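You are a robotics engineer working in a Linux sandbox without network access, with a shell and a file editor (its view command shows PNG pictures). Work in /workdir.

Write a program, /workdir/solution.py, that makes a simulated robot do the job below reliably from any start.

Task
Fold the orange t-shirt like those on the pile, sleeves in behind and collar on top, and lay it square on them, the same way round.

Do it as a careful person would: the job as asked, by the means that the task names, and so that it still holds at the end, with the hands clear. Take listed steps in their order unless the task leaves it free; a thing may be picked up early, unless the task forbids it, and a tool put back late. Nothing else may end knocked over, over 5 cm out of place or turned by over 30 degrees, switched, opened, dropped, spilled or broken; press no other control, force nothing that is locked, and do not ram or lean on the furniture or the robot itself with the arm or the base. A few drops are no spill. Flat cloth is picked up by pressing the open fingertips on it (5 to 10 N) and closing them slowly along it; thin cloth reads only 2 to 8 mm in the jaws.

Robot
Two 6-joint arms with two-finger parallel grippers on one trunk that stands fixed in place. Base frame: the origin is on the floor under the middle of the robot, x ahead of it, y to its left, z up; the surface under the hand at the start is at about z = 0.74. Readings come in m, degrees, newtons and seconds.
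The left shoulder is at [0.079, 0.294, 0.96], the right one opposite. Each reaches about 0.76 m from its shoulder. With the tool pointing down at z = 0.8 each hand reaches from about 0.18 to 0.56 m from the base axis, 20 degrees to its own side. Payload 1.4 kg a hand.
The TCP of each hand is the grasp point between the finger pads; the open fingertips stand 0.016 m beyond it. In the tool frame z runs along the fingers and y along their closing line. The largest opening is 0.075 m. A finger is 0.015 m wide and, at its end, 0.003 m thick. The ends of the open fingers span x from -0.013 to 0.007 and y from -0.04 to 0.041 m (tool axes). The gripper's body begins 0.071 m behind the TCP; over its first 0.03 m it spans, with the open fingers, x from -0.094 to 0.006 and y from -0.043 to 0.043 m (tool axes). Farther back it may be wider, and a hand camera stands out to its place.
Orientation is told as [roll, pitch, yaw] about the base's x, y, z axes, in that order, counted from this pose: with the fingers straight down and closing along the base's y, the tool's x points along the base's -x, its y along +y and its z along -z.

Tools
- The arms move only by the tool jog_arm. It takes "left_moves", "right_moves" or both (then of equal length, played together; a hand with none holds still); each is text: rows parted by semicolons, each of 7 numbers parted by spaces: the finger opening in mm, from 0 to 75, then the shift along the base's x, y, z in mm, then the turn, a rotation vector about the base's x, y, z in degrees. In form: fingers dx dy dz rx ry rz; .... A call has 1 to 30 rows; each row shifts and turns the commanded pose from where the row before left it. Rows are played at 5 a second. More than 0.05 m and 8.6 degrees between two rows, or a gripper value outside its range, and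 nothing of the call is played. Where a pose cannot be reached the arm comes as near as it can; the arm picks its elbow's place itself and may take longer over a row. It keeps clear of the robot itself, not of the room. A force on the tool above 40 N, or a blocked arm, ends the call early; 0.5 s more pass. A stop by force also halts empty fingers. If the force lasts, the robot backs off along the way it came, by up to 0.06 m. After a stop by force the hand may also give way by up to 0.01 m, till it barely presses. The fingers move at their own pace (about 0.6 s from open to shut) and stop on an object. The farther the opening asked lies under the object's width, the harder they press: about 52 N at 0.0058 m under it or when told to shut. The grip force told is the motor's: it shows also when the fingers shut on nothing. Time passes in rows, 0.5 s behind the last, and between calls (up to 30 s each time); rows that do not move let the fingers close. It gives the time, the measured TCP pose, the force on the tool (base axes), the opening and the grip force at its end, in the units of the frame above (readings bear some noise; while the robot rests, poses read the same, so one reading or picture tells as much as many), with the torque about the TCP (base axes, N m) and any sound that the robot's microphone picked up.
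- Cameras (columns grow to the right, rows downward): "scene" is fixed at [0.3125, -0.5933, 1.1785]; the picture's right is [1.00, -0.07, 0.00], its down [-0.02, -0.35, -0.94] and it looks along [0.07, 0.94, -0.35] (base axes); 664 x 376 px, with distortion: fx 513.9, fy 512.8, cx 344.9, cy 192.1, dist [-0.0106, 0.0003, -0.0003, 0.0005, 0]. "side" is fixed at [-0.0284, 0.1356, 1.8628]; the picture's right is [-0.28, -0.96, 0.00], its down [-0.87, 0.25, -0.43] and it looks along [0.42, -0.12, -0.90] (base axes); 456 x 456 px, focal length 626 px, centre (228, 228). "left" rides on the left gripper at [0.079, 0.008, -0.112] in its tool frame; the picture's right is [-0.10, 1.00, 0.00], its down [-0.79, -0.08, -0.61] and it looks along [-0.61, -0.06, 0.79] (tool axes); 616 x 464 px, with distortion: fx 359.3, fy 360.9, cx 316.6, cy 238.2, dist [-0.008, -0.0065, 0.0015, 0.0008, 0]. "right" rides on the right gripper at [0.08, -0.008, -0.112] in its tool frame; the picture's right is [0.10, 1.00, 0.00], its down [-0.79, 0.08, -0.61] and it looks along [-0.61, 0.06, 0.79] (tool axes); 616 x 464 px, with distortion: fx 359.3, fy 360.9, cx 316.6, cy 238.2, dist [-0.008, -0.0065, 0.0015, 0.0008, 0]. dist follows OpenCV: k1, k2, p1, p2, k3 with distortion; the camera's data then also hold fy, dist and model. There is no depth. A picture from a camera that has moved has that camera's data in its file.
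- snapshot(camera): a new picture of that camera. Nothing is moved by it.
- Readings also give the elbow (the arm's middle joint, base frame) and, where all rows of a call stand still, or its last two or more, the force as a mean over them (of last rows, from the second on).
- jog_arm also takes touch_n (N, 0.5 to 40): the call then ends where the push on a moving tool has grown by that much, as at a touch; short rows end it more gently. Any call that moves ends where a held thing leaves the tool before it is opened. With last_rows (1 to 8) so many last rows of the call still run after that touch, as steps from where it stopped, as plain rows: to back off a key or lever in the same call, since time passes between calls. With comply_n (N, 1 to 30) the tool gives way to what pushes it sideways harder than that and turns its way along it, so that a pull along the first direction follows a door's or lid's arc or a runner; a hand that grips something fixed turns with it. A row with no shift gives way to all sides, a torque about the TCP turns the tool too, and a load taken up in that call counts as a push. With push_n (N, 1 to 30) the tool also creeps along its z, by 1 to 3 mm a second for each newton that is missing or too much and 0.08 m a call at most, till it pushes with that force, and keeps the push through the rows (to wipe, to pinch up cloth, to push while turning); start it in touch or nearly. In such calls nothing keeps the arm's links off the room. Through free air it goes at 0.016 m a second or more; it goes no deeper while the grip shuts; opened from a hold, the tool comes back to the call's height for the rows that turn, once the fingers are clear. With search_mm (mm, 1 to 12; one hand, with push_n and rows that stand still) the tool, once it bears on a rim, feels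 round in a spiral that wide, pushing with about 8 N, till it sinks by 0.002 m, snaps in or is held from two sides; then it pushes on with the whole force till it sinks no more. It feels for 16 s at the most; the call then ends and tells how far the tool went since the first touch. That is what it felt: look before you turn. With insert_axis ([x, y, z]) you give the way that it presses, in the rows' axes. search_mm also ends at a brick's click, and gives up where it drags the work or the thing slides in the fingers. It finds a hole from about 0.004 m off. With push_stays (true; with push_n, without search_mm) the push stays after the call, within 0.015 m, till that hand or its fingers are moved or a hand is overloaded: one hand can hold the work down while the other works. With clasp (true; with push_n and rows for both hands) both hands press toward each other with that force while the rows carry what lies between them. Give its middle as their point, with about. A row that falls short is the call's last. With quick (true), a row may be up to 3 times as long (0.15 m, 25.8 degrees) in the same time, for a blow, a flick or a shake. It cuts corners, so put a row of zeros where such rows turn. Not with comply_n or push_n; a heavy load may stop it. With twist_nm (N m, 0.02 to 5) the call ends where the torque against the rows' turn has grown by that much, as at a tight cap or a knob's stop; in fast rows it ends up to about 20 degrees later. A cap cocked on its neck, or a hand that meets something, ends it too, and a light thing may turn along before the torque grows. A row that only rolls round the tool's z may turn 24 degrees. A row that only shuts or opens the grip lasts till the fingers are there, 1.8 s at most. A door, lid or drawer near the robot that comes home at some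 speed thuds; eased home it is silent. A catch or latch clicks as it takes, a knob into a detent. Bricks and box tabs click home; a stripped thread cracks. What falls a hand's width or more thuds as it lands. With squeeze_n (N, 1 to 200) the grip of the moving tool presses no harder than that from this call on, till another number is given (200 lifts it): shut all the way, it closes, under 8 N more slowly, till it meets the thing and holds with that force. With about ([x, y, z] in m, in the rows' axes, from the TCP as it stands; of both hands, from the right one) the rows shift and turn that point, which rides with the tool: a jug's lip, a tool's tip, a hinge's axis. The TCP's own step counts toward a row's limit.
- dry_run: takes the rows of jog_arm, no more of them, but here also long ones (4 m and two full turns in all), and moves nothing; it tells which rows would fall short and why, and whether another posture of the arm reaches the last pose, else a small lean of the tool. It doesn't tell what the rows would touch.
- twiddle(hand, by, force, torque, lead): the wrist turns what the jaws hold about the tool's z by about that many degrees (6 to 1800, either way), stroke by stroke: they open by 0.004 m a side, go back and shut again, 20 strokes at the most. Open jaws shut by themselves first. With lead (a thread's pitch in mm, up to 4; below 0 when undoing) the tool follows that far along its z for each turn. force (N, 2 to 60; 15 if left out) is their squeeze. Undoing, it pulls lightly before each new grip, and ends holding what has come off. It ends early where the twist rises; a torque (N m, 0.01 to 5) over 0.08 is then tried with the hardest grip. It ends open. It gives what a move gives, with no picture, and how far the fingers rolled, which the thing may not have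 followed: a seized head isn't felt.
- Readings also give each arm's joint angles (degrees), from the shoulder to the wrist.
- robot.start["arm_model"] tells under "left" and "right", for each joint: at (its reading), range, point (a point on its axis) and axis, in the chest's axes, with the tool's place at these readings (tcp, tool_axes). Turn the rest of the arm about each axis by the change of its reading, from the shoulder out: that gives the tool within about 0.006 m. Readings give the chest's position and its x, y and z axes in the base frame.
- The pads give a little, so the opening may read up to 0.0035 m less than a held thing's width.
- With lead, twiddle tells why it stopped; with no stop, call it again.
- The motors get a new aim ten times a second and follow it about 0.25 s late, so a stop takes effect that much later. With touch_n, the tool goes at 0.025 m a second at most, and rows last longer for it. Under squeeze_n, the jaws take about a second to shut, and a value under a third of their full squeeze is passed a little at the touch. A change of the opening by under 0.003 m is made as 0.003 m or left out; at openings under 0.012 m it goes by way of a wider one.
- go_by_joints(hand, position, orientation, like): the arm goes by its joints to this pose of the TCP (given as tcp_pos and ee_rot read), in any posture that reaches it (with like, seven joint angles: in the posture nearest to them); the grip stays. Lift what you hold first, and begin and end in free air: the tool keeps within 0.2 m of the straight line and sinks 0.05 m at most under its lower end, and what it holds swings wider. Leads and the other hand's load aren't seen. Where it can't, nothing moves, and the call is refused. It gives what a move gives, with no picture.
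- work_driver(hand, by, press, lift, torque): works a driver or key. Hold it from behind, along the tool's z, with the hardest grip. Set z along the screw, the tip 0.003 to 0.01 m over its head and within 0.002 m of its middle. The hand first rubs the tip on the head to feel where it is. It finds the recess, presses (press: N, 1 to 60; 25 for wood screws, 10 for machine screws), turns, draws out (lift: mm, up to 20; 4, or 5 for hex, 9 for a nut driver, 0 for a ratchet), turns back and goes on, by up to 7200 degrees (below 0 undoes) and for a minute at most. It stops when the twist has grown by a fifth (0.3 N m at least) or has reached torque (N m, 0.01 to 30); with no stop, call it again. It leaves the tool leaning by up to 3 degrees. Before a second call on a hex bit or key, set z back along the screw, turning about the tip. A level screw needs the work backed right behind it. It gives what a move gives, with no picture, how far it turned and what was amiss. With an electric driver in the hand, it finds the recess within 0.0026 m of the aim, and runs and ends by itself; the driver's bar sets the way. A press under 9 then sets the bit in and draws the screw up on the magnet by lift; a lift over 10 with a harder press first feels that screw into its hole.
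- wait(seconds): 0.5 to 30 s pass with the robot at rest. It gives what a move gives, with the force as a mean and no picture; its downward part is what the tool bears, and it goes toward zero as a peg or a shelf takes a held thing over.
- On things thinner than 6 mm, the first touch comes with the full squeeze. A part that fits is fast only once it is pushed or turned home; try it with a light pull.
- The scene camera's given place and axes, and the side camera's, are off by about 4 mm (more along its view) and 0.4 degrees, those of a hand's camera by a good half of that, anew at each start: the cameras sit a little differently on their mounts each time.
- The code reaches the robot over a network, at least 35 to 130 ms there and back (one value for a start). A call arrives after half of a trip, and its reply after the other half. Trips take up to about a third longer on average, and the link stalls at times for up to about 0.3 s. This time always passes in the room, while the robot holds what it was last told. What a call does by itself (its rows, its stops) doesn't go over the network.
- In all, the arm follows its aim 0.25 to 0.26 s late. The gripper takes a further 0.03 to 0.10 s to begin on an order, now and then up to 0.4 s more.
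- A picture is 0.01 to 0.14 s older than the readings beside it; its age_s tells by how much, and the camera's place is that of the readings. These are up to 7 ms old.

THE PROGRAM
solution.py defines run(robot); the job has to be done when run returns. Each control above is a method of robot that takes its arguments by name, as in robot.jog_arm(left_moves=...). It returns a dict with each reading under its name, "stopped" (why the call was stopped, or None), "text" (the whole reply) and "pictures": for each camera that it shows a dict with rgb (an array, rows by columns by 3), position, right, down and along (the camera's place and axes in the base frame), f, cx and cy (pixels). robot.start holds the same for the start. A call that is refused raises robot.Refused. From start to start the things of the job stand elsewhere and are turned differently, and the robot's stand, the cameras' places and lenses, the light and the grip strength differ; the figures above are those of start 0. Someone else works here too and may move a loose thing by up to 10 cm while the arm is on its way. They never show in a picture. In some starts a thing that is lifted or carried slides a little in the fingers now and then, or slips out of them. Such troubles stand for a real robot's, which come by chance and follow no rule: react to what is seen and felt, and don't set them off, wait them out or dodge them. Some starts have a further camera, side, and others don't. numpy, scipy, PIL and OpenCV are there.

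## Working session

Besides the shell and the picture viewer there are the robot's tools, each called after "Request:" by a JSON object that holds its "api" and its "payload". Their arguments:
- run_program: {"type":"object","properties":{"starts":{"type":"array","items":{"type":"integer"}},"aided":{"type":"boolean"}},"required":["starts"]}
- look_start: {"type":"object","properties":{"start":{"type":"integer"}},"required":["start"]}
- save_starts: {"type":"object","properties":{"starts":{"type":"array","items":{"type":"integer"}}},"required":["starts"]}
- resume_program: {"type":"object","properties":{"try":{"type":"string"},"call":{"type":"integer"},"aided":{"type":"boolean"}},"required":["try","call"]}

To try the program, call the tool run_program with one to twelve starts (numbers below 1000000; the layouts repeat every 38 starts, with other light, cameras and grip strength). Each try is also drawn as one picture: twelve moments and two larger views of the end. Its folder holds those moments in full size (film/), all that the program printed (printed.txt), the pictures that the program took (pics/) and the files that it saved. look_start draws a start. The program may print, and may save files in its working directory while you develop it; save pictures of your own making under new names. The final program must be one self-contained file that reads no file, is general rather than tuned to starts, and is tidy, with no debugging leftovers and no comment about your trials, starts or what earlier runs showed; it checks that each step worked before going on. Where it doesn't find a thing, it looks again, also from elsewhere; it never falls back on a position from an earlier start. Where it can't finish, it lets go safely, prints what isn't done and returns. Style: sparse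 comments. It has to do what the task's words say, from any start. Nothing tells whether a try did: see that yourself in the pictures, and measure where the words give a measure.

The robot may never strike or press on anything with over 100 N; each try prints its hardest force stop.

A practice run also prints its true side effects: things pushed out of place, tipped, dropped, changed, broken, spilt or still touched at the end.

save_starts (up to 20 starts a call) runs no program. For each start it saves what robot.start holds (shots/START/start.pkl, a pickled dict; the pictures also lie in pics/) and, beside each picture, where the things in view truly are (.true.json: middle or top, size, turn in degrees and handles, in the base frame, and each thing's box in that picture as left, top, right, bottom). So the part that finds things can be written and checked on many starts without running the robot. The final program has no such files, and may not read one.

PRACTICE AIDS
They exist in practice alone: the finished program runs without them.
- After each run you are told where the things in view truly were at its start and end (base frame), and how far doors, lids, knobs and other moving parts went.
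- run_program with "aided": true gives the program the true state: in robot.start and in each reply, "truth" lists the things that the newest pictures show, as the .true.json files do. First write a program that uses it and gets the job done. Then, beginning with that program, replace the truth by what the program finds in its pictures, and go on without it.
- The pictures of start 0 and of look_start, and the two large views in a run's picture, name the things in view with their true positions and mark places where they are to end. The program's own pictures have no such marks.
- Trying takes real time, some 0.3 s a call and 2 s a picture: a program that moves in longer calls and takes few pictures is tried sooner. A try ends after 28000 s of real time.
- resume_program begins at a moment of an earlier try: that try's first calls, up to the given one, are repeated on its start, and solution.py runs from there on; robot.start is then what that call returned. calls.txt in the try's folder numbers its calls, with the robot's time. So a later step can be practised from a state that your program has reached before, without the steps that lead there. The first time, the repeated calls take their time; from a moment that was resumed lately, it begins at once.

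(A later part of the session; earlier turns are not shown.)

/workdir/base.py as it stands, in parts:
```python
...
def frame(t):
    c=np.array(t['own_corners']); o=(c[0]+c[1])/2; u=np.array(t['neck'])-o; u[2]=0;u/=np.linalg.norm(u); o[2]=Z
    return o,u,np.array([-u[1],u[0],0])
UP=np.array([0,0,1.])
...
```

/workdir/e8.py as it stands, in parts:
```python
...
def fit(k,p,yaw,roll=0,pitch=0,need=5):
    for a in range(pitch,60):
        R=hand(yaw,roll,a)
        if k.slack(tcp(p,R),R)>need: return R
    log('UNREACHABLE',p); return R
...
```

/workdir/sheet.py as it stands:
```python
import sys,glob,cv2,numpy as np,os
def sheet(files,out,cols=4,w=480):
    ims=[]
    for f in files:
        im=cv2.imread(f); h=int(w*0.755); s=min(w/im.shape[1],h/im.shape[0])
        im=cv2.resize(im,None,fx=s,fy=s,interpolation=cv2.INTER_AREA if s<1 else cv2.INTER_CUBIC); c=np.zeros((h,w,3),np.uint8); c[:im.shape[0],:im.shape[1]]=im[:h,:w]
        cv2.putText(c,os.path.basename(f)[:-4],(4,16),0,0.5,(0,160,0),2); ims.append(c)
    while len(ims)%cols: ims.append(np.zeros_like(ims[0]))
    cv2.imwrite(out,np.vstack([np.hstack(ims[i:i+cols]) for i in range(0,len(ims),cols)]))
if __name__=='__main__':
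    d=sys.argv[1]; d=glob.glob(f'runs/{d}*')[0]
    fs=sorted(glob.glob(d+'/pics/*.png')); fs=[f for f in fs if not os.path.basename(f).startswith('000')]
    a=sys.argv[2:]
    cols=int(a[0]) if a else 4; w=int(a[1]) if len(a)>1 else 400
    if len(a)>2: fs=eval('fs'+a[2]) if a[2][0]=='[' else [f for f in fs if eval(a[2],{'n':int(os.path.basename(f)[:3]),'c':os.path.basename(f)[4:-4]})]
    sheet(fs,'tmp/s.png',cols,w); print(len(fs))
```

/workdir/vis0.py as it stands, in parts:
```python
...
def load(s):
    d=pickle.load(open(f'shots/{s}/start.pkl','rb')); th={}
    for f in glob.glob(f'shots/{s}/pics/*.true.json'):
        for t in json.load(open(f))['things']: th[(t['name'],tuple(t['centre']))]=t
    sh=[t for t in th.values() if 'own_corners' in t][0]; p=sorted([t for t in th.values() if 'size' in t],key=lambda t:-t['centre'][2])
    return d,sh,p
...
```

```bash
cd /workdir; ls; cat base.py; echo ------; cat e8.py; echo -----; cat keys.py; echo ----; cat mock.py
```

```text
base.py
e1.py
e2.py
e3.py
e4.py
e5.py
e6.py
e7.py
e8.py
keys.py
kin.py
log.txt
mock.py
mont.py
pics
runs
sheet.py
sheets.py
shots
solution.py
start0
summ.py
t1.py
t2.py
tmp
top.py
vis0.py
vis1.py
vis2.py
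import numpy as np, time, pickle
from scipy.spatial.transform import Rotation as Rot
R0=np.diag([-1.,1,-1])
def eul(r): return Rot.from_euler('xyz',r,degrees=True).as_matrix()@R0
def ori(yaw=0,tilt=0,az=0):
    a=np.radians(az)
    return Rot.from_rotvec(np.radians(tilt)*np.array([np.sin(a),-np.cos(a),0])).as_matrix()@Rot.from_euler('z',yaw,degrees=True).as_matrix()@R0
def log(*a):
    with open('log.txt','a') as f: print(*a,file=f)
class B:
    def __init__(s,robot):
        s.r=robot; s.last=robot.start; s.log=[]
        s.p={h:s.pos(h) for h in('left','right')}; s.R={h:s.rot(h) for h in('left','right')}
        s.g={h:(75. if s.last[h+'_width']>0.06 else 0. if s.last[h+'_width']<0.02 else s.last[h+'_width']*1000) for h in('left','right')}
    def pos(s,h): return np.array(s.last[h+'_tcp_pos'])
    def rot(s,h): return eul(s.last[h+'_ee_rot'])
    def sync(s,h): s.p[h]=s.pos(h); s.R[h]=s.rot(h)
    def show(s,tag,hs):
        l=s.last
        for h in hs:
            log(f"{tag} t={l['time_s']} {h} cmd {s.p[h].round(4)} got {l[h+'_tcp_pos']} rot {l[h+'_ee_rot']} F {l[h+'_contact_force']} w {l[h+'_width']} gf {l[h+'_gripper_force']} {l['stopped'] or ''}")
    def play(s,paths,tag='',**kw):
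        n=max(len(v) for v in paths.values())
        for a in range(0,n,30):
            args={}
            for h,path in paths.items():
                rows=[]
                for i in range(a,min(n,a+30)):
                    p,R,g=path[min(i,len(path)-1)]
                    d=(p-s.p[h])*1000; w=Rot.from_matrix(R@s.R[h].T).as_rotvec(degrees=True)
                    rows.append(' '.join(f'{x:.3f}' for x in [g,*d,*w])); s.p[h]=np.array(p);s.R[h]=R;s.g[h]=g
                args[h+'_moves']='; '.join(rows)
            s.last=s.r.jog_arm(**args,**kw)
            s.show(tag,paths)
            bad=[k+str(v) for k,v in s.last.items() if 'out of reach' in k]
            if bad: raise RuntimeError(bad)
            if s.last['stopped']: break
        return s.last
    def go(s,tag='',step=0.03,n=None,hold=0,kw={},**T):
        tg={}
        m=1
        for h,t in T.items():
            p=s.p[h] if t[0] is None else np.array(t[0],float); R=s.R[h] if len(t)<2 or t[1] is None else t[1]; g=s.g[h] if len(t)<3 else t[2]
            w=Rot.from_matrix(R@s.R[h].T).as_rotvec()
            m=max(m,np.linalg.norm(p-s.p[h])/step,np.degrees(np.linalg.norm(w))/8); tg[h]=(p,w,g)
        n=n or int(np.ceil(m))
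        paths={h:[(s.p[h]+(p-s.p[h])*u,Rot.from_rotvec(w*u).as_matrix()@s.R[h],s.g[h]+(g-s.g[h])*u) for u in list(np.arange(1,n+1)/n)+[1]*hold] for h,(p,w,g) in tg.items()}
        return s.play(paths,tag,**kw)
    def snap(s,*cams):
        for c in cams:
            r=s.r.snapshot(camera=c); s.log.append(r)
        return r
Z=0.74
def shirt(r):
    return [t for t in r['truth'] if 'own_corners' in t][0]
def frame(t):
    c=np.array(t['own_corners']); o=(c[0]+c[1])/2; u=np.array(t['neck'])-o; u[2]=0;u/=np.linalg.norm(u); o[2]=Z
    return o,u,np.array([-u[1],u[0],0])
UP=np.array([0,0,1.])
TIP=np.array([-0.003,0,0.016])
def tcp(tip,R): return np.array(tip)-R@TIP
def tip(b,h): return b.pos(h)+b.rot(h)@TIP
def tilted(yaw,pitch=0,roll=0):
    return Rot.from_euler('xyz',[roll,-pitch,yaw],degrees=True).as_matrix()@R0
def truth(b,cam='side'):
    r=b.snap(cam)
    for t in r['truth']:
        if 'size' not in t or 'own_corners' in t: log('  TRUTH',t)
    return r
def unit(v): v=np.asarray(v,float); return v/np.linalg.norm(v)
class Reach:
    def __init__(s,m,chest):
        pt=np.array(m['point'])+chest; ax=np.array(m['axis']); R=np.array(m['tool_axes']).T
        w=pt[6]+ax[6]*((pt[5]-pt[6])@ax[6])
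        s.base=pt[0][:2]; s.sh=np.array([np.linalg.norm(pt[1][:2]-s.base),pt[1][2]])
        s.l=[np.linalg.norm(pt[3]-pt[1]),np.linalg.norm(pt[4]-pt[3]),np.linalg.norm(w-pt[4])]
        p=np.array(m['tcp'])+chest; s.off=R.T@(w-p)
        at=np.array(m['at'])[[1,3,4]]; s.zero=at-s.raw(p,R)[0][:3]
        s.rng=np.array(m['range'])[[1,3,4,5,6]]; s.rng[3]-=90
    def raw(s,p,R):
        w=p+R@s.off; rad=unit(np.r_[w[:2]-s.base,0]); n=np.cross([0,0,1.],rad); z=R[:,2]
        d=unit(z-n*(z@n)); e=w-s.l[2]*d
        x=np.array([(e[:2]-s.base)@rad[:2],e[2]])-s.sh; D=np.linalg.norm(x); a,b=s.l[:2]
        c=np.arccos(np.clip((a*a+D*D-b*b)/(2*a*D),-1,1)); el=np.arccos(np.clip((D*D-a*a-b*b)/(2*a*b),-1,1))
        q2=np.arctan2(x[0],x[1])-c; q4=np.arctan2(d@rad,d[2])%(2*np.pi)-q2-el
        a5=np.cross(d,n); y0=np.cross(a5,z); y0*=np.sign(y0@n)
        q6=np.arctan2(np.cross(y0,R[:,1])@z,y0@R[:,1])
        return np.degrees([q2,el,q4,np.arcsin(z@n),q6]),a+b-D
    def joints(s,p,R):
        q,spare=s.raw(np.asarray(p,float),R); q[:3]+=s.zero; return q,spare
    def slack(s,p,R):
        q,spare=s.joints(p,R)
        return min((q-s.rng[:,0]).min(),(s.rng[:,1]-q).min(),(spare-0.012)*1000)
def turn(axis,deg): return Rot.from_rotvec(unit(axis)*np.radians(deg)).as_matrix()
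def reachers(robot):
    return {h:Reach(robot.start['arm_model'][h],np.array(robot.start['chest position'])) for h in('left','right')}
def lean(k,t,R,axis=None,need=5):
    if axis is None:
        r=np.r_[t[:2]-k.base,0]; axis=np.cross(r,UP)
    for a in range(0,70):
        Q=turn(axis,a)@R
        if k.slack(tcp(t,Q),Q)>need: return Q
    print('UNREACHABLE',t); return R
def run(robot):
    try: main(robot)
    except Exception as e:
        import traceback; log(traceback.format_exc()); print('ERR',repr(e)[:200])
------
def pinch(b,h,e,out,R,w=0.026,press=0.02,gap=0.004,snap=True):
    for attempt in range(3):
        c=e+out*(gap-w/2); aim=c.copy()
        b.go('above',hold=2,step=0.04,**{h:(tcp(c+UP*0.02,R),R,w*1000)})
        d=aim-tip(b,h); d[2]=0; c=c+d*0.7
        b.go('down',step=0.012,hold=1,**{h:(tcp(c-UP*press,R),)})
        if snap: b.snap(h)
        inner=tip(b,h)-out*w/2
        gs=list(np.arange(w*1000-4,11,-4))+[0,0,0]
        b.play({h:[(tcp(c-out*0.5*(w-g/1000)-UP*press,R),R,g) for g in gs]},'close')
        inner[2]=Z
        if b.last[h+'_width']>0.0015: break
        log('MISS'); b.go('open',n=1,**{h:(None,None,w*1000)}); R=turn(np.cross(out,UP),4)@R; w+=0.006
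    return inner
def hand(yaw,roll=0,pitch=0): return turn(UP,yaw)@turn([1,0,0],roll)@turn([0,-1,0],pitch)@R0
def fit(k,p,yaw,roll=0,pitch=0,need=5):
    for a in range(pitch,60):
        R=hand(yaw,roll,a)
        if k.slack(tcp(p,R),R)>need: return R
    log('UNREACHABLE',p); return R
def bow(s): return (1.03-np.hypot(2*s-1,0.25))/0.78
def hem(b,K,o,u,v,sg,hu=0.04,hroll=45,hend=0.045,hap=0.8,hw=0.034,**_):
    yaw=np.degrees(np.arctan2(u[1],u[0]))
    h='right' if sg<0 else 'left'; k=K[h]
    R=hand(yaw,0,-12)
    p0=pinch(b,h,o+hu*u+sg*v*0.1665,sg*v,R,hw,gap=0.005)
    p1=o+hu*u+sg*v*hend; d=np.linalg.norm(p1-p0)/2
    n=12; path=[(tcp(p0,R),R,0)]
    for s in np.arange(1,n+1)/n:
        p=p0+(p1-p0)*s+UP*(hap*d*bow(s)+0.018*s)
        Rs=fit(k,p,yaw,sg*hroll*s,int(-12*(1-s)),8); path.append((tcp(p,Rs),Rs,0))
    b.play({h:path+[path[-1]]},'arc')
    b.snap(h)
    b.go('open',n=1,**{h:(None,None,24)})
    p=p-sg*v*0.025+UP*0.01; Rs=fit(k,p,yaw,sg*hroll,0,8)
    b.go('off',step=0.012,**{h:(tcp(p,Rs),Rs)})
    p=p+UP*0.05; Rs=fit(k,p,yaw,sg*hroll*0.5,0,8)
    b.go('up',**{h:(tcp(p,Rs),Rs)})
    b.go('park',step=0.045,**{h:([0.3,sg*0.33,0.88],ori(0))})
    truth(b)
def sleeve(b,K,o,u,v,sg,gu=0.305,apex=0.75,roll=45,extra=0.0,zend=0.02,du=0.0,w=0.036,vf=0.088,gap=0.005,**_):
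    yaw=np.degrees(np.arctan2(u[1],u[0]))
    h='right' if sg<0 else 'left'; k=K[h]
    out=-0.535*u+0.845*sg*v
    e0=o+gu*u+sg*v*(0.203+(gu-0.25)*0.633)
    shift=np.array(shirt(b.last)['own_corners'][3 if sg<0 else 2])-(o+0.3463*u+sg*0.2524*v); shift[2]=0
    log('shift',shift)
    R=fit(k,e0+shift+UP*0.03,yaw+sg*32,need=8)
    p0=pinch(b,h,e0+shift,out,R,w,gap=gap)
    q0=e0-out*(w-gap)
    d=(q0-o)@v*sg-vf
    p1=q0-sg*v*(2*d+extra)+u*du
    n=22; path=[(tcp(p0,R),R,0)]
    for s in np.arange(1,n+1)/n:
        p=p0+(p1-p0)*s+UP*(apex*d*bow(s)+zend*s)
        Rs=fit(k,p,yaw+sg*32*(1-2*s),sg*roll*s)
        path.append((tcp(p,Rs),Rs,0))
    b.play({h:path+[path[-1]]},'arc')
    b.snap(h)
    b.go('open',n=1,**{h:(None,None,24)})
    p=p+(-0.535*u-0.845*sg*v)*0.025+UP*0.005; Rs=fit(k,p,yaw-sg*32,sg*roll)
    b.go('off',step=0.012,**{h:(tcp(p,Rs),Rs)})
    p=p+UP*0.06; Rs=fit(k,p,yaw-sg*32,sg*roll*0.5)
    b.go('up',**{h:(tcp(p,Rs),Rs)})
    b.go('park',step=0.045,**{h:([0.3,sg*0.33,0.92],ori(0))})
    truth(b)
def main(robot):
    b=B(robot); K=reachers(robot)
    V=dict(du=0.0,extra=-0.02)
    V.update([{},dict(hu=0.08),dict(hu=0.12,hend=0.035),dict(hend=0.03,apex=0.55),dict(hu=0.08,apex=0.55,gu=0.29),dict(hu=0.02,hend=0.035,roll=35)][KEYS[robot.start['pictures']['side']['position'][0]]])
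    log(V)
    o,u,v=frame(shirt(robot.start))
    b.go('park',step=0.045,left=([0.28,0.33,0.92],ori(0)))
    hem(b,K,o,u,v,-1,**V)
    sleeve(b,K,o,u,v,-1,**V)
-----
import pickle,sys
print('KEYS=',{float(pickle.load(open(f'shots/{s}/start.pkl','rb'))['pictures']['side']['position'][0]):i for i,s in enumerate(sys.argv[1:])})
----
import sys,pickle,json,glob,numpy as np,runpy,os
from scipy.spatial.transform import Rotation as Rot
import base
from vis0 import load
class Mock:
    class Refused(Exception): pass
    def __init__(s,n):
        d,sh,p=load(n); s.start=d; d['truth']=[sh]+p; s.st=dict(d); s.K=base.reachers(s); s.t=0
        s.p={h:np.array(d[h+'_tcp_pos']) for h in('left','right')}; s.R={h:base.eul(d[h+'_ee_rot']) for h in s.p}; s.n=0
    def jog_arm(s,**kw):
        s.n+=1
        for h in s.p:
            if h+'_moves' not in kw: continue
            rows=kw[h+'_moves'].split(';'); assert len(rows)<=30
            for i,r in enumerate(rows):
                r=np.array(r.split(),float); assert np.linalg.norm(r[1:4])<=50.01 and np.linalg.norm(r[4:])<=8.6 or kw.get('quick'),(s.n,i,r)
                s.p[h]=s.p[h]+r[1:4]/1000; s.R[h]=Rot.from_rotvec(r[4:],degrees=True).as_matrix()@s.R[h]
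                sl=s.K[h].slack(s.p[h],s.R[h])
                if sl<1: print('call',s.n,h,'row',i,'slack',round(sl,1),s.p[h].round(3),s.K[h].joints(s.p[h],s.R[h])[0].round())
                c=s.p[h]+s.R[h]@[0.08,0,-0.112]
                if (c[0]<0.185 and c[2]<0.88) or c[2]<0.765: print('call',s.n,h,'row',i,'camera',c.round(3))
                s.st[h+'_width']=max(r[0]/1000,0.003)
            s.st[h+'_tcp_pos']=list(s.p[h].round(4)); s.st[h+'_ee_rot']=list(Rot.from_matrix(s.R[h]@base.R0).as_euler('xyz',degrees=True).round(1))
        s.t+=len(rows)*0.2+0.6; s.st['time_s']=round(s.t,1)
        return dict(s.st)
    def snapshot(s,camera): return dict(s.st)
    def wait(s,seconds): return dict(s.st)
for n in sys.argv[1:]:
    m=Mock(int(n)); g=runpy.run_path('solution.py'); g.get('main',g['run'])(m); print(n,'ok',m.t)
if os.path.exists('log.txt'): os.rename('log.txt','tmp/mocklog.txt')
```

```bash
cd /workdir; cat top.py; echo ----; cat sheets.py; echo ----; cat vis0.py; echo ----; cat vis1.py; ls runs | tail -20
```

```text
import sys,glob,os,json,cv2,numpy as np
from vis0 import proj
def rect(f,x=(0.75,0.15),y=(0.3,-0.3),res=0.0012,z=0.75,grid=True):
    c=json.load(open(f[:-4]+'.json')); im=cv2.imread(f)
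    X,Y=np.meshgrid(np.arange(x[0],x[1],-res),np.arange(y[0],y[1],-res),indexing='ij')
    px=proj(c,np.stack([X,Y,X*0+z],-1)).astype(np.float32); o=cv2.remap(im,px[...,0],px[...,1],cv2.INTER_CUBIC)
    if grid:
        for a in np.arange(-1,1,0.05):
            for bb in np.arange(-1,1,0.05): cv2.circle(o,(int((y[0]-bb)/res),int((x[0]-a)/res)),1,(255,80,0) if abs(bb)>1e-6 else (0,200,0),-1)
    cv2.putText(o,f.split('/')[1][4:]+' '+os.path.basename(f)[:-4],(4,14),0,0.45,(0,120,0),1); return o
def runs(a): return sorted(glob.glob('runs/*'),key=lambda d:(d[5:8],int(d.split('start')[1].split('_')[0])))[-int(a):] if len(a)<3 else sum([sorted(glob.glob(f'runs/{x}*'),key=lambda d:int(d.split('start')[1].split('_')[0])) for x in a.split(',')],[])
if __name__=='__main__':
    if os.path.exists('tmp/s.png'): os.remove('tmp/s.png')
    a=sys.argv[1:]; kw=eval('dict('+(a[3] if len(a)>3 else '')+')'); ims=[]
    for d in runs(a[0]):
        f=[x for x in sorted(glob.glob(d+'/pics/*side.png')) if not os.path.basename(x).startswith('000')]
        ims+=[rect(x,**kw) for x in eval('f'+a[2])]
    cols=int(a[1])
    while len(ims)%cols: ims.append(ims[0]*0)
    cv2.imwrite('tmp/s.png',np.vstack([np.hstack(ims[i:i+cols]) for i in range(0,len(ims),cols)]))
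----
import sys,glob,os
from sheet import sheet
a=sys.argv[1:]
ds=sorted(glob.glob('runs/*'))[-int(a[0]):] if len(a[0])<3 else [glob.glob(f'runs/{x}*')[0] for x in a[0].split(',')]
fs=[]
for d in ds:
    f=sorted(glob.glob(d+'/pics/*.png')); f=[x for x in f if not os.path.basename(x).startswith('000')]
    if len(a)>3: f=eval('f'+a[3]) if a[3][0]=='[' else [x for x in f if eval(a[3],{'n':int(os.path.basename(x)[:3]),'c':os.path.basename(x)[4:-4]})]
    print(d,len(f)); fs+=f
if os.path.exists('tmp/s.png'): os.remove('tmp/s.png')
sheet(fs,'tmp/s.png',int(a[1]),int(a[2]))
----
import pickle, json, glob, numpy as np, cv2
from scipy.spatial.transform import Rotation as Rot
def load(s):
    d=pickle.load(open(f'shots/{s}/start.pkl','rb')); th={}
    for f in glob.glob(f'shots/{s}/pics/*.true.json'):
        for t in json.load(open(f))['things']: th[(t['name'],tuple(t['centre']))]=t
    sh=[t for t in th.values() if 'own_corners' in t][0]; p=sorted([t for t in th.values() if 'size' in t],key=lambda t:-t['centre'][2])
    return d,sh,p
def proj(c,P):
    R=np.array([c['right'],c['down'],c['along']]); q=(P-np.array(c['position']))@R.T
    x=q[...,0]/q[...,2]; y=q[...,1]/q[...,2]
    if 'dist' in c:
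        k1,k2,p1,p2,k3=c['dist']; r2=x*x+y*y; k=1+k1*r2+k2*r2*r2+k3*r2**3
        x,y=x*k+2*p1*x*y+p2*(r2+2*x*x),y*k+p1*(r2+2*y*y)+2*p2*x*y
    return np.stack([c['f']*x+c['cx'],c.get('fy',c['f'])*y+c['cy']],-1)
def frame(sh):
    c=np.array(sh['own_corners']); o=(c[0]+c[1])/2; u=np.array(sh['neck'])-o; u[2]=0; u/=np.linalg.norm(u); return o,u,np.array([-u[1],u[0],0])
if __name__=='__main__':
    U,V=np.meshgrid(np.arange(0.5,-0.05,-0.001),np.arange(0.33,-0.33,-0.001),indexing='ij')
    acc=[];ims=[]
    for s in range(38):
        d,sh,p=load(s); o,u,v=frame(sh)
        P=o+U[...,None]*u+V[...,None]*v
        c=d['pictures']['side']; px=proj(c,P).astype(np.float32)
        im=cv2.remap(c['rgb'],px[...,0],px[...,1],cv2.INTER_LINEAR); acc.append(im)
        if s<3: print((np.array(sh['own_corners'])-o)@np.array([u,v]).T)
    acc=np.array(acc).astype(float); w=(acc[...,0]>90)*1.0
    m=(acc*w[...,None]).sum(0)/(w.sum(0)[...,None]+1e-6)
    m=np.ascontiguousarray(m.astype(np.uint8)[...,::-1]); m=cv2.resize(m,None,fx=1.6,fy=1.6)
    for a in np.arange(-0.3,0.31,0.05): x=int((0.33-a)*1600); cv2.line(m,(x,0),(x,2000),(90,60,0),1); cv2.putText(m,f'{a:.2f}',(x,12),0,0.4,(0,0,0))
    for a in np.arange(0,0.51,0.05): y=int((0.5-a)*1600); cv2.line(m,(0,y),(2000,y),(90,60,0),1); cv2.putText(m,f'{a:.2f}',(0,y),0,0.4,(0,0,0))
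    cv2.imwrite('tmp/t.png',m)
----
from vis0 import *
from scipy.optimize import least_squares
H=np.array([[0,0.1665],[0.265,0.168],[0.25,0.203],[0.34,0.260],[0.38,0.195],[0.405,0.142],[0.44,0.067],[0.453,0.053],[0.44,0.03]])
T=np.vstack([H,[[0.435,0]],(H*[1,-1])[::-1]])
def rays(c,px):
    K=np.array([[c['f'],0,c['cx']],[0,c.get('fy',c['f']),c['cy']],[0,0,1.]])
    n=cv2.undistortPoints(np.asarray(px,float).reshape(-1,1,2),K,np.array(c.get('dist',[0.]*5),float)).reshape(-1,2)
    return np.c_[n,np.ones(len(n))]@np.array([c['right'],c['down'],c['along']])
def orange(rgb):
    f=cv2.GaussianBlur(rgb,(0,0),0.8).astype(float); r,g,b=f[...,0],f[...,1],f[...,2]
    return ((r-b)/(r+10)>0.4)&(r>70)&(r>g*1.2)
def edge(rgb):
    m=cv2.morphologyEx(orange(rgb).astype(np.uint8),cv2.MORPH_OPEN,np.ones((3,3)))
    dark=cv2.morphologyEx(((rgb.max(2)<85)&(m==0)).astype(np.uint8),cv2.MORPH_OPEN,np.ones((5,5))); dark=cv2.dilate(dark,np.ones((11,11)))
    cs,_=cv2.findContours(m,cv2.RETR_EXTERNAL,cv2.CHAIN_APPROX_NONE)
    p=np.vstack([c[:,0] for c in cs if len(c)>40]); h,w=m.shape
    ok=(p[:,0]>2)&(p[:,1]>2)&(p[:,0]<w-3)&(p[:,1]<h-3)&(dark[p[:,1],p[:,0]]==0)
    return p[ok]
def pd(P,T):
    A=T;D=np.roll(T,-1,0)-T
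    t=np.clip(((P[:,None]-A)*D).sum(2)/(D*D).sum(1),0,1); e=P[:,None]-A-t[...,None]*D
    d=np.linalg.norm(e,axis=2); i=d.argmin(1); k=np.arange(len(P))
    return d[k,i]*np.sign(e[k,i,0]*D[i,1]-e[k,i,1]*D[i,0])
if __name__=='__main__':
  for h in('left','right'):
    out=[]
    for s in range(0,38,2):
        d,sh,p=load(s); o,u,v=frame(sh); c=d['pictures'][h]
        r=rays(c,edge(c['rgb'])[::3])
        def uv(x,r):
            rr=Rot.from_rotvec(x[:3]).apply(r); C=c['position']+x[3:]
            P=C+rr*((0.743-C[2])/rr[:,2])[:,None]; return (P-o)@np.array([u,v]).T
        x=np.zeros(6)
        for g in(0.06,0.02,0.008):
            q=r[np.abs(pd(uv(x,r),T))<g]
            x=least_squares(lambda x:np.r_[pd(uv(x,q),T)/0.002,x[3:]/0.01,x[:3]/0.1],x,loss='soft_l1').x
        print(h,s,np.degrees(x[:3]).round(1),(x[3:]*1000).round(0),len(q),np.round(np.std(pd(uv(x,q),T))*1000,1),d[h+'_joint angles'])
        out.append(np.r_[np.degrees(x[:3]),x[3:]*1000])
    print(np.mean(out,0).round(1),np.std(out,0).round(1))
009_start12
010_start12
010_start16
010_start5
012_start12
012_start126
012_start50
012_start88
013_start12
013_start126
013_start164
013_start202
013_start50
013_start88
014_start12
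014_start126
014_start164
014_start202
014_start50
014_start88
```

View /workdir/start0/pics/000_side.png

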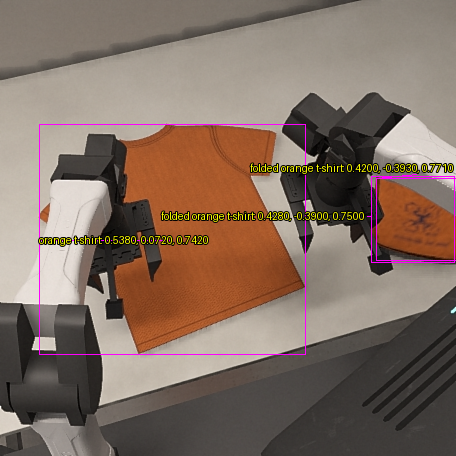

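View /workdir/start0/pics/000_scene.png

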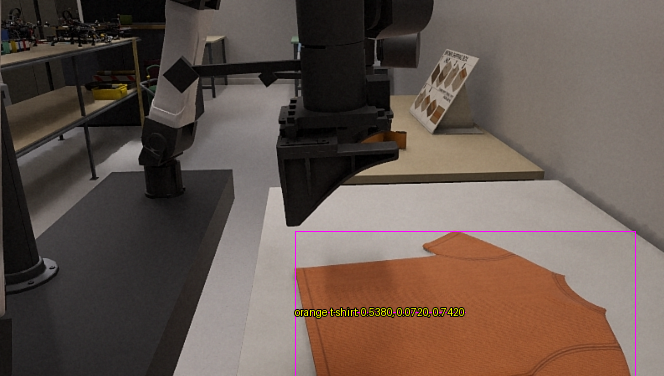

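```bash
cd /workdir; python3 - <<'E'
s=open('base.py').read()
s=s.replace("""        n=max(len(v) for v in paths.values())
        for a in range(0,n,30):""","""        n=max(len(v) for v in paths.values())
        paths={h:[(s.p[h],s.R[h],s.g[h])]+v+[v[-1]]*(n-len(v)) for h,v in paths.items()}; fine={h:[] for h in paths}
        for i in range(n):
            W={h:Rot.from_matrix(v[i+1][1]@v[i][1].T).as_rotvec() for h,v in paths.items()}
            m=int(np.ceil(max(max(np.linalg.norm(v[i+1][0]-v[i][0])/0.049,np.degrees(np.linalg.norm(W[h]))/8.5,1e-6) for h,v in paths.items())))
            for h,v in paths.items():
                fine[h]+=[(v[i][0]+(v[i+1][0]-v[i][0])*j/m,Rot.from_rotvec(W[h]*j/m).as_matrix()@v[i][1],v[i+1][2]) for j in range(1,m+1)]
        paths=fine; n=len(fine[h])
        for a in range(0,n,30):""")
open('base.py','w').write(s)
s=open('e8.py').read()
s=s.replace("R=fit(k,e0+shift+UP*0.03,yaw+sg*32,need=8)","R=fit(k,e0+shift-UP*0.02,yaw+sg*32,need=10)")
s=s.replace("p=p-sg*v*0.025+UP*0.01; Rs=fit(k,p,yaw,sg*hroll,0,8)","p=p-sg*v*0.025+UP*0.01; Rs=fit(k,p,yaw,sg*hroll,-5,8)")
open('e8.py','w').write(s)
E
(cat base.py; python3 keys.py 12 50 88 126 164 202; cat e8.py) > solution.py; python3 mock.py 12 50 88 126 164 202 2>&1 | tail -50; python3 -c "
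from vis0 import *
for s in range(38):
    d,sh,p=load(s); o,u,v=frame(sh); print(s,o[:2].round(3),round(np.degrees(np.arctan2(u[1],u[0]))),np.round(p[0]['centre'][:2],3),p[0].get('yaw',p[0].get('turn')) if p else None)
" 2>&1 | head -50
```

```text
call 10 right row 8 slack -0.5 [ 0.566 -0.242  0.776] [71. 38. 65. -4. 35.]
call 10 right row 9 slack -0.5 [ 0.566 -0.242  0.776] [71. 38. 65. -4. 35.]
call 11 right row 0 slack 0.6 [ 0.566 -0.242  0.766] [72. 39. 63. -4. 35.]
call 12 right row 1 slack 0.3 [ 0.568 -0.239  0.736] [76. 39. 60. -4. 35.]
call 12 right row 2 slack -0.9 [ 0.569 -0.237  0.736] [76. 38. 61. -4. 35.]
call 12 right row 3 slack -2.0 [ 0.57  -0.235  0.736] [77. 36. 61. -4. 35.]
call 12 right row 4 slack -3.2 [ 0.571 -0.234  0.736] [77. 35. 62. -4. 35.]
call 12 right row 5 slack -4.4 [ 0.572 -0.232  0.736] [78. 33. 63. -4. 36.]
call 12 right row 6 slack -8.0 [ 0.575 -0.227  0.736] [81. 28. 66. -4. 36.]
call 12 right row 7 slack -8.0 [ 0.575 -0.227  0.736] [81. 28. 66. -4. 36.]
call 12 right row 8 slack -8.0 [ 0.575 -0.227  0.736] [81. 28. 66. -4. 36.]
call 13 right row 0 slack -9.2 [ 0.575 -0.227  0.756] [80. 26. 69. -4. 36.]
88 ok 34.4
call 5 right row 12 camera [0.18  0.011 0.833]
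call 5 right row 13 camera [0.18  0.011 0.833]
call 6 right row 0 camera [0.18  0.011 0.833]
call 7 right row 0 camera [0.175 0.015 0.832]
call 7 right row 1 camera [0.169 0.019 0.831]
call 7 right row 2 camera [0.164 0.023 0.83 ]
call 8 right row 0 camera [0.173 0.022 0.858]
call 12 right row 4 slack 0.3 [ 0.571 -0.234  0.735] [76. 39. 59. -5. 36.]
call 12 right row 5 slack -0.9 [ 0.572 -0.232  0.735] [76. 38. 60. -5. 36.]
call 12 right row 6 slack -4.6 [ 0.575 -0.227  0.735] [78. 33. 62. -5. 36.]
call 12 right row 7 slack -4.6 [ 0.575 -0.227  0.735] [78. 33. 62. -5. 36.]
call 12 right row 8 slack -4.6 [ 0.575 -0.227  0.735] [78. 33. 62. -5. 36.]
call 13 right row 0 slack -5.8 [ 0.575 -0.227  0.755] [77. 32. 65. -5. 36.]
126 ok 34.60000000000001
call 12 right row 4 slack -0.2 [ 0.557 -0.225  0.736] [76. 38. 63. -2. 36.]
call 12 right row 5 slack -1.4 [ 0.558 -0.223  0.736] [76. 37. 63. -2. 36.]
call 12 right row 6 slack -5.0 [ 0.561 -0.218  0.736] [79. 33. 65. -2. 37.]
call 12 right row 7 slack -5.0 [ 0.561 -0.218  0.736] [79. 33. 65. -2. 37.]
call 12 right row 8 slack -5.0 [ 0.561 -0.218  0.736] [79. 33. 65. -2. 37.]
call 13 right row 0 slack -6.1 [ 0.561 -0.218  0.756] [77. 31. 69. -2. 37.]
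164 ok 34.4
call 5 right row 11 camera [0.183 0.005 0.859]
call 5 right row 12 camera [0.174 0.008 0.848]
call 5 right row 13 camera [0.166 0.01  0.837]
call 5 right row 14 camera [0.166 0.01  0.837]
call 6 right row 0 camera [0.166 0.01  0.837]
call 7 right row 0 camera [0.159 0.013 0.836]
call 7 right row 1 camera [0.153 0.017 0.834]
call 7 right row 2 camera [0.148 0.02  0.833]
call 8 right row 0 camera [0.156 0.019 0.86 ]
call 12 right row 4 slack 0.3 [ 0.571 -0.234  0.735] [76. 39. 59. -5. 36.]
call 12 right row 5 slack -0.9 [ 0.572 -0.232  0.735] [76. 38. 60. -5. 36.]
call 12 right row 6 slack -4.6 [ 0.575 -0.227  0.735] [78. 33. 62. -5. 36.]
call 12 right row 7 slack -4.6 [ 0.575 -0.227  0.735] [78. 33. 62. -5. 36.]
call 12 right row 8 slack -4.6 [ 0.575 -0.227  0.735] [78. 33. 62. -5. 36.]
call 13 right row 0 slack -5.7 [ 0.575 -0.227  0.755] [77. 32. 65. -5. 36.]
202 ok 34.800000000000004
Traceback (most recent call last):
  File "<string>", line 4, in <module>
    d,sh,p=load(s); o,u,v=frame(sh); print(s,o[:2].round(3),round(np.degrees(np.arctan2(u[1],u[0]))),np.round(p[0]['centre'][:2],3),p[0].get('yaw',p[0].get('turn')) if p else None)
                                                                                                              ~^^^
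IndexError: list index out of range
0 [0.308 0.046] 6 [ 0.42  -0.393] -118.0
1 [0.286 0.073] 10 [ 0.421 -0.3  ] -105.0
2 [ 0.292 -0.03 ] 2 [ 0.468 -0.493] -95.0
3 [ 0.2   -0.019] -4 [ 0.403 -0.506] -88.0
4 [ 0.307 -0.012] 3 [ 0.452 -0.438] -91.0
5 [ 0.251 -0.009] -6 [ 0.47  -0.453] -89.0
6 [ 0.324 -0.163] 16 [ 0.511 -0.57 ] -114.0
7 [ 0.3   -0.154] 16 [ 0.501 -0.569] -75.0
8 [ 0.27  -0.055] 21 [ 0.48  -0.455] -118.0
9 [0.284 0.019] -10 [ 0.421 -0.48 ] -71.0
```

```bash
cd /workdir; python3 - <<'E'
s=open('e8.py').read()
s=s.replace("R=fit(k,e0+shift-UP*0.02,yaw+sg*32,need=10)","R=fit(k,e0+shift-out*w-UP*0.02,yaw+sg*32,need=6)")
s=s.replace("Rs=fit(k,p,yaw,sg*hroll*s,int(-12*(1-s)),8)","Rs=fit(k,p,yaw,sg*hroll*s,int(-12*(1-s)),3)")
s=s.replace("Rs=fit(k,p,yaw,sg*hroll,-5,8)","Rs=fit(k,p,yaw,sg*hroll,-5,3)").replace("Rs=fit(k,p,yaw,sg*hroll*0.5,0,8)","Rs=fit(k,p,yaw,sg*hroll*0.5,0,3)").replace("hroll=45","hroll=35")
open('e8.py','w').write(s)
E
(cat base.py; python3 keys.py 12 50 88 126 164 202; cat e8.py) > solution.py; python3 mock.py 12 50 88 126 164 202 2>&1 | tail -30
```

```text
12 ok 34.0
50 ok 34.199999999999996
88 ok 34.199999999999996
126 ok 34.4
164 ok 34.199999999999996
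202 ok 34.4
```

Request:
{"api": "run_program", "payload": {"starts": [12,50,88,126,164,202], "aided": true}}

```text
start 12: the program ran to its end; ended at 37 s after 23 calls; force stops 0; side effects: none; picture: runs/015_start12/film.png
truly, at the start (base frame, m): orange t-shirt middle [0.483, -0.022, 0.742], its own corners (two of the hem, then the upper outer ends) [[0.258, -0.197, 0.742], [0.245, 0.135, 0.742], [0.588, 0.235, 0.743], [0.606, -0.269, 0.741]], the middle of its top edge [0.686, -0.014, 0.742], 100% lying open; folded orange t-shirt middle [0.491, -0.496, 0.771], turned -88.0 degrees; folded orange t-shirt middle [0.501, -0.49, 0.75], turned -90.0 degrees
truly, at the end (base frame, m): orange t-shirt middle [0.479, 0.006, 0.745], its own corners (two of the hem, then the upper outer ends) [[0.263, -0.055, 0.753], [0.243, 0.132, 0.742], [0.586, 0.233, 0.742], [0.579, -0.002, 0.764]], the middle of its top edge [0.68, -0.018, 0.742], 78% lying open; folded orange t-shirt middle [0.491, -0.496, 0.771], turned -88.0 degrees; folded orange t-shirt middle [0.501, -0.49, 0.75], turned -90.0 degrees

start 50: the program ran to its end; ended at 35 s after 23 calls; force stops 0; side effects: none; picture: runs/015_start50/film.png
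truly, at the start (base frame, m): orange t-shirt middle [0.483, -0.022, 0.742], its own corners (two of the hem, then the upper outer ends) [[0.258, -0.197, 0.742], [0.245, 0.135, 0.742], [0.588, 0.235, 0.743], [0.606, -0.269, 0.741]], the middle of its top edge [0.686, -0.014, 0.742], 100% lying open; folded orange t-shirt middle [0.491, -0.496, 0.771], turned -88.0 degrees; folded orange t-shirt middle [0.501, -0.49, 0.75], turned -90.0 degrees
truly, at the end (base frame, m): orange t-shirt middle [0.479, 0.005, 0.745], its own corners (two of the hem, then the upper outer ends) [[0.271, -0.051, 0.761], [0.244, 0.133, 0.742], [0.588, 0.232, 0.742], [0.576, 0.002, 0.764]], the middle of its top edge [0.68, -0.019, 0.742], 79% lying open; folded orange t-shirt middle [0.491, -0.496, 0.771], turned -88.0 degrees; folded orange t-shirt middle [0.501, -0.49, 0.75], turned -90.0 degrees

start 88: the program ran to its end; ended at 53 s after 34 calls; force stops 0; side effects: none; picture: runs/015_start88/film.png
truly, at the start (base frame, m): orange t-shirt middle [0.483, -0.022, 0.742], its own corners (two of the hem, then the upper outer ends) [[0.258, -0.197, 0.742], [0.245, 0.135, 0.742], [0.588, 0.235, 0.743], [0.606, -0.269, 0.741]], the middle of its top edge [0.686, -0.014, 0.742], 100% lying open; folded orange t-shirt middle [0.491, -0.496, 0.771], turned -88.0 degrees; folded orange t-shirt middle [0.501, -0.49, 0.75], turned -90.0 degrees
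truly, at the end (base frame, m): orange t-shirt middle [0.482, 0.004, 0.745], its own corners (two of the hem, then the upper outer ends) [[0.304, -0.184, 0.742], [0.244, 0.131, 0.742], [0.587, 0.233, 0.742], [0.582, 0.02, 0.769]], the middle of its top edge [0.682, -0.017, 0.742], 82% lying open; folded orange t-shirt middle [0.491, -0.496, 0.771], turned -88.0 degrees; folded orange t-shirt middle [0.501, -0.49, 0.75], turned -90.0 degrees

start 126: the program ran to its end; ended at 37 s after 23 calls; force stops 0; side effects: none; picture: runs/015_start126/film.png
truly, at the start (base frame, m): orange t-shirt middle [0.483, -0.022, 0.742], its own corners (two of the hem, then the upper outer ends) [[0.258, -0.197, 0.742], [0.245, 0.135, 0.742], [0.588, 0.235, 0.743], [0.606, -0.269, 0.741]], the middle of its top edge [0.686, -0.014, 0.742], 100% lying open; folded orange t-shirt middle [0.491, -0.496, 0.771], turned -88.0 degrees; folded orange t-shirt middle [0.501, -0.49, 0.75], turned -90.0 degrees
truly, at the end (base frame, m): orange t-shirt middle [0.478, 0.007, 0.746], its own corners (two of the hem, then the upper outer ends) [[0.262, -0.044, 0.759], [0.244, 0.133, 0.742], [0.589, 0.232, 0.742], [0.586, 0.004, 0.769]], the middle of its top edge [0.674, -0.02, 0.742], 78% lying open; folded orange t-shirt middle [0.491, -0.496, 0.771], turned -88.0 degrees; folded orange t-shirt middle [0.501, -0.49, 0.75], turned -90.0 degrees

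start 164: the program ran to its end; ended at 52 s after 34 calls; force stops 0; side effects: none; picture: runs/015_start164/film.png
truly, at the start (base frame, m): orange t-shirt middle [0.483, -0.022, 0.742], its own corners (two of the hem, then the upper outer ends) [[0.258, -0.197, 0.742], [0.245, 0.135, 0.742], [0.588, 0.235, 0.743], [0.606, -0.269, 0.741]], the middle of its top edge [0.686, -0.014, 0.742], 100% lying open; folded orange t-shirt middle [0.491, -0.496, 0.771], turned -88.0 degrees; folded orange t-shirt middle [0.501, -0.49, 0.75], turned -90.0 degrees
truly, at the end (base frame, m): orange t-shirt middle [0.475, 0.004, 0.745], its own corners (two of the hem, then the upper outer ends) [[0.251, -0.11, 0.747], [0.242, 0.136, 0.742], [0.59, 0.227, 0.742], [0.554, -0.006, 0.776]], the middle of its top edge [0.674, -0.026, 0.742], 80% lying open; folded orange t-shirt middle [0.491, -0.496, 0.771], turned -88.0 degrees; folded orange t-shirt middle [0.501, -0.49, 0.75], turned -90.0 degrees

start 202: the program ran to its end; ended at 35 s after 23 calls; force stops 0; side effects: none; picture: runs/015_start202/film.png
truly, at the start (base frame, m): orange t-shirt middle [0.483, -0.022, 0.742], its own corners (two of the hem, then the upper outer ends) [[0.258, -0.197, 0.742], [0.245, 0.135, 0.742], [0.588, 0.235, 0.743], [0.606, -0.269, 0.741]], the middle of its top edge [0.686, -0.014, 0.742], 100% lying open; folded orange t-shirt middle [0.491, -0.496, 0.771], turned -88.0 degrees; folded orange t-shirt middle [0.501, -0.49, 0.75], turned -90.0 degrees
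truly, at the end (base frame, m): orange t-shirt middle [0.478, 0.006, 0.745], its own corners (two of the hem, then the upper outer ends) [[0.26, -0.045, 0.757], [0.242, 0.131, 0.742], [0.585, 0.232, 0.742], [0.578, -0.005, 0.764]], the middle of its top edge [0.68, -0.018, 0.742], 78% lying open; folded orange t-shirt middle [0.491, -0.496, 0.771], turned -88.0 degrees; folded orange t-shirt middle [0.501, -0.49, 0.75], turned -90.0 degrees
```

```bash
cd /workdir; python3 top.py 6 6 '[-2:]' 'y=(0.1,-0.3),x=(0.73,0.2),res=0.0014'; for d in runs/015*; do grep -c MISS $d/log.txt; done; grep -h "close" runs/015_start88/log.txt runs/015_start164/log.txt | cut -c1-200
```

```text
0
0
3
0
0
3
close t=8.1 right cmd [ 0.3804 -0.1587  0.7363] got [0.3758, -0.1699, 0.76] rot [-0.8, 13.5, 2.3] F [-4.4, -4.5, 9.6] w 0.0 gf 39.8 
close t=15.3 right cmd [ 0.3763 -0.1576  0.7362] got [0.3788, -0.1641, 0.7596] rot [-4.7, 11.8, 1.6] F [-3.7, -4.4, 10.1] w 0.001 gf 0.1 
close t=22.5 right cmd [ 0.3796 -0.149   0.7361] got [0.3761, -0.1606, 0.7598] rot [-9.4, 12.7, 0.7] F [-4.6, -4.4, 8.9] w 0.0014 gf 0.1 
close t=40.5 right cmd [ 0.556  -0.222   0.7355] got [0.5608, -0.2272, 0.7586] rot [1.0, -8.1, -29.8] F [-5.2, -1.7, 6.5] w 0.0022 gf 51.1 
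close t=8.0 right cmd [ 0.3397 -0.1611  0.7363] got [0.3343, -0.1711, 0.7601] rot [-1.0, 13.5, 2.1] F [-1.7, -4.2, 12.0] w 0.0 gf 39.3 
close t=15.0 right cmd [ 0.3381 -0.1582  0.7362] got [0.3399, -0.1639, 0.76] rot [-4.3, 12.2, 1.6] F [-2.0, -4.1, 11.8] w 0.0002 gf 0.1 
close t=22.0 right cmd [ 0.3373 -0.1515  0.7361] got [0.3375, -0.1599, 0.7594] rot [-9.2, 12.5, 0.8] F [-2.2, -3.7, 12.0] w 0.0 gf 39.3 
close t=39.6 right cmd [ 0.538  -0.2212  0.7359] got [0.5415, -0.2282, 0.7585] rot [0.8, -3.0, -29.5] F [-9.0, -1.9, 6.9] w 0.0035 gf 13.1 
```

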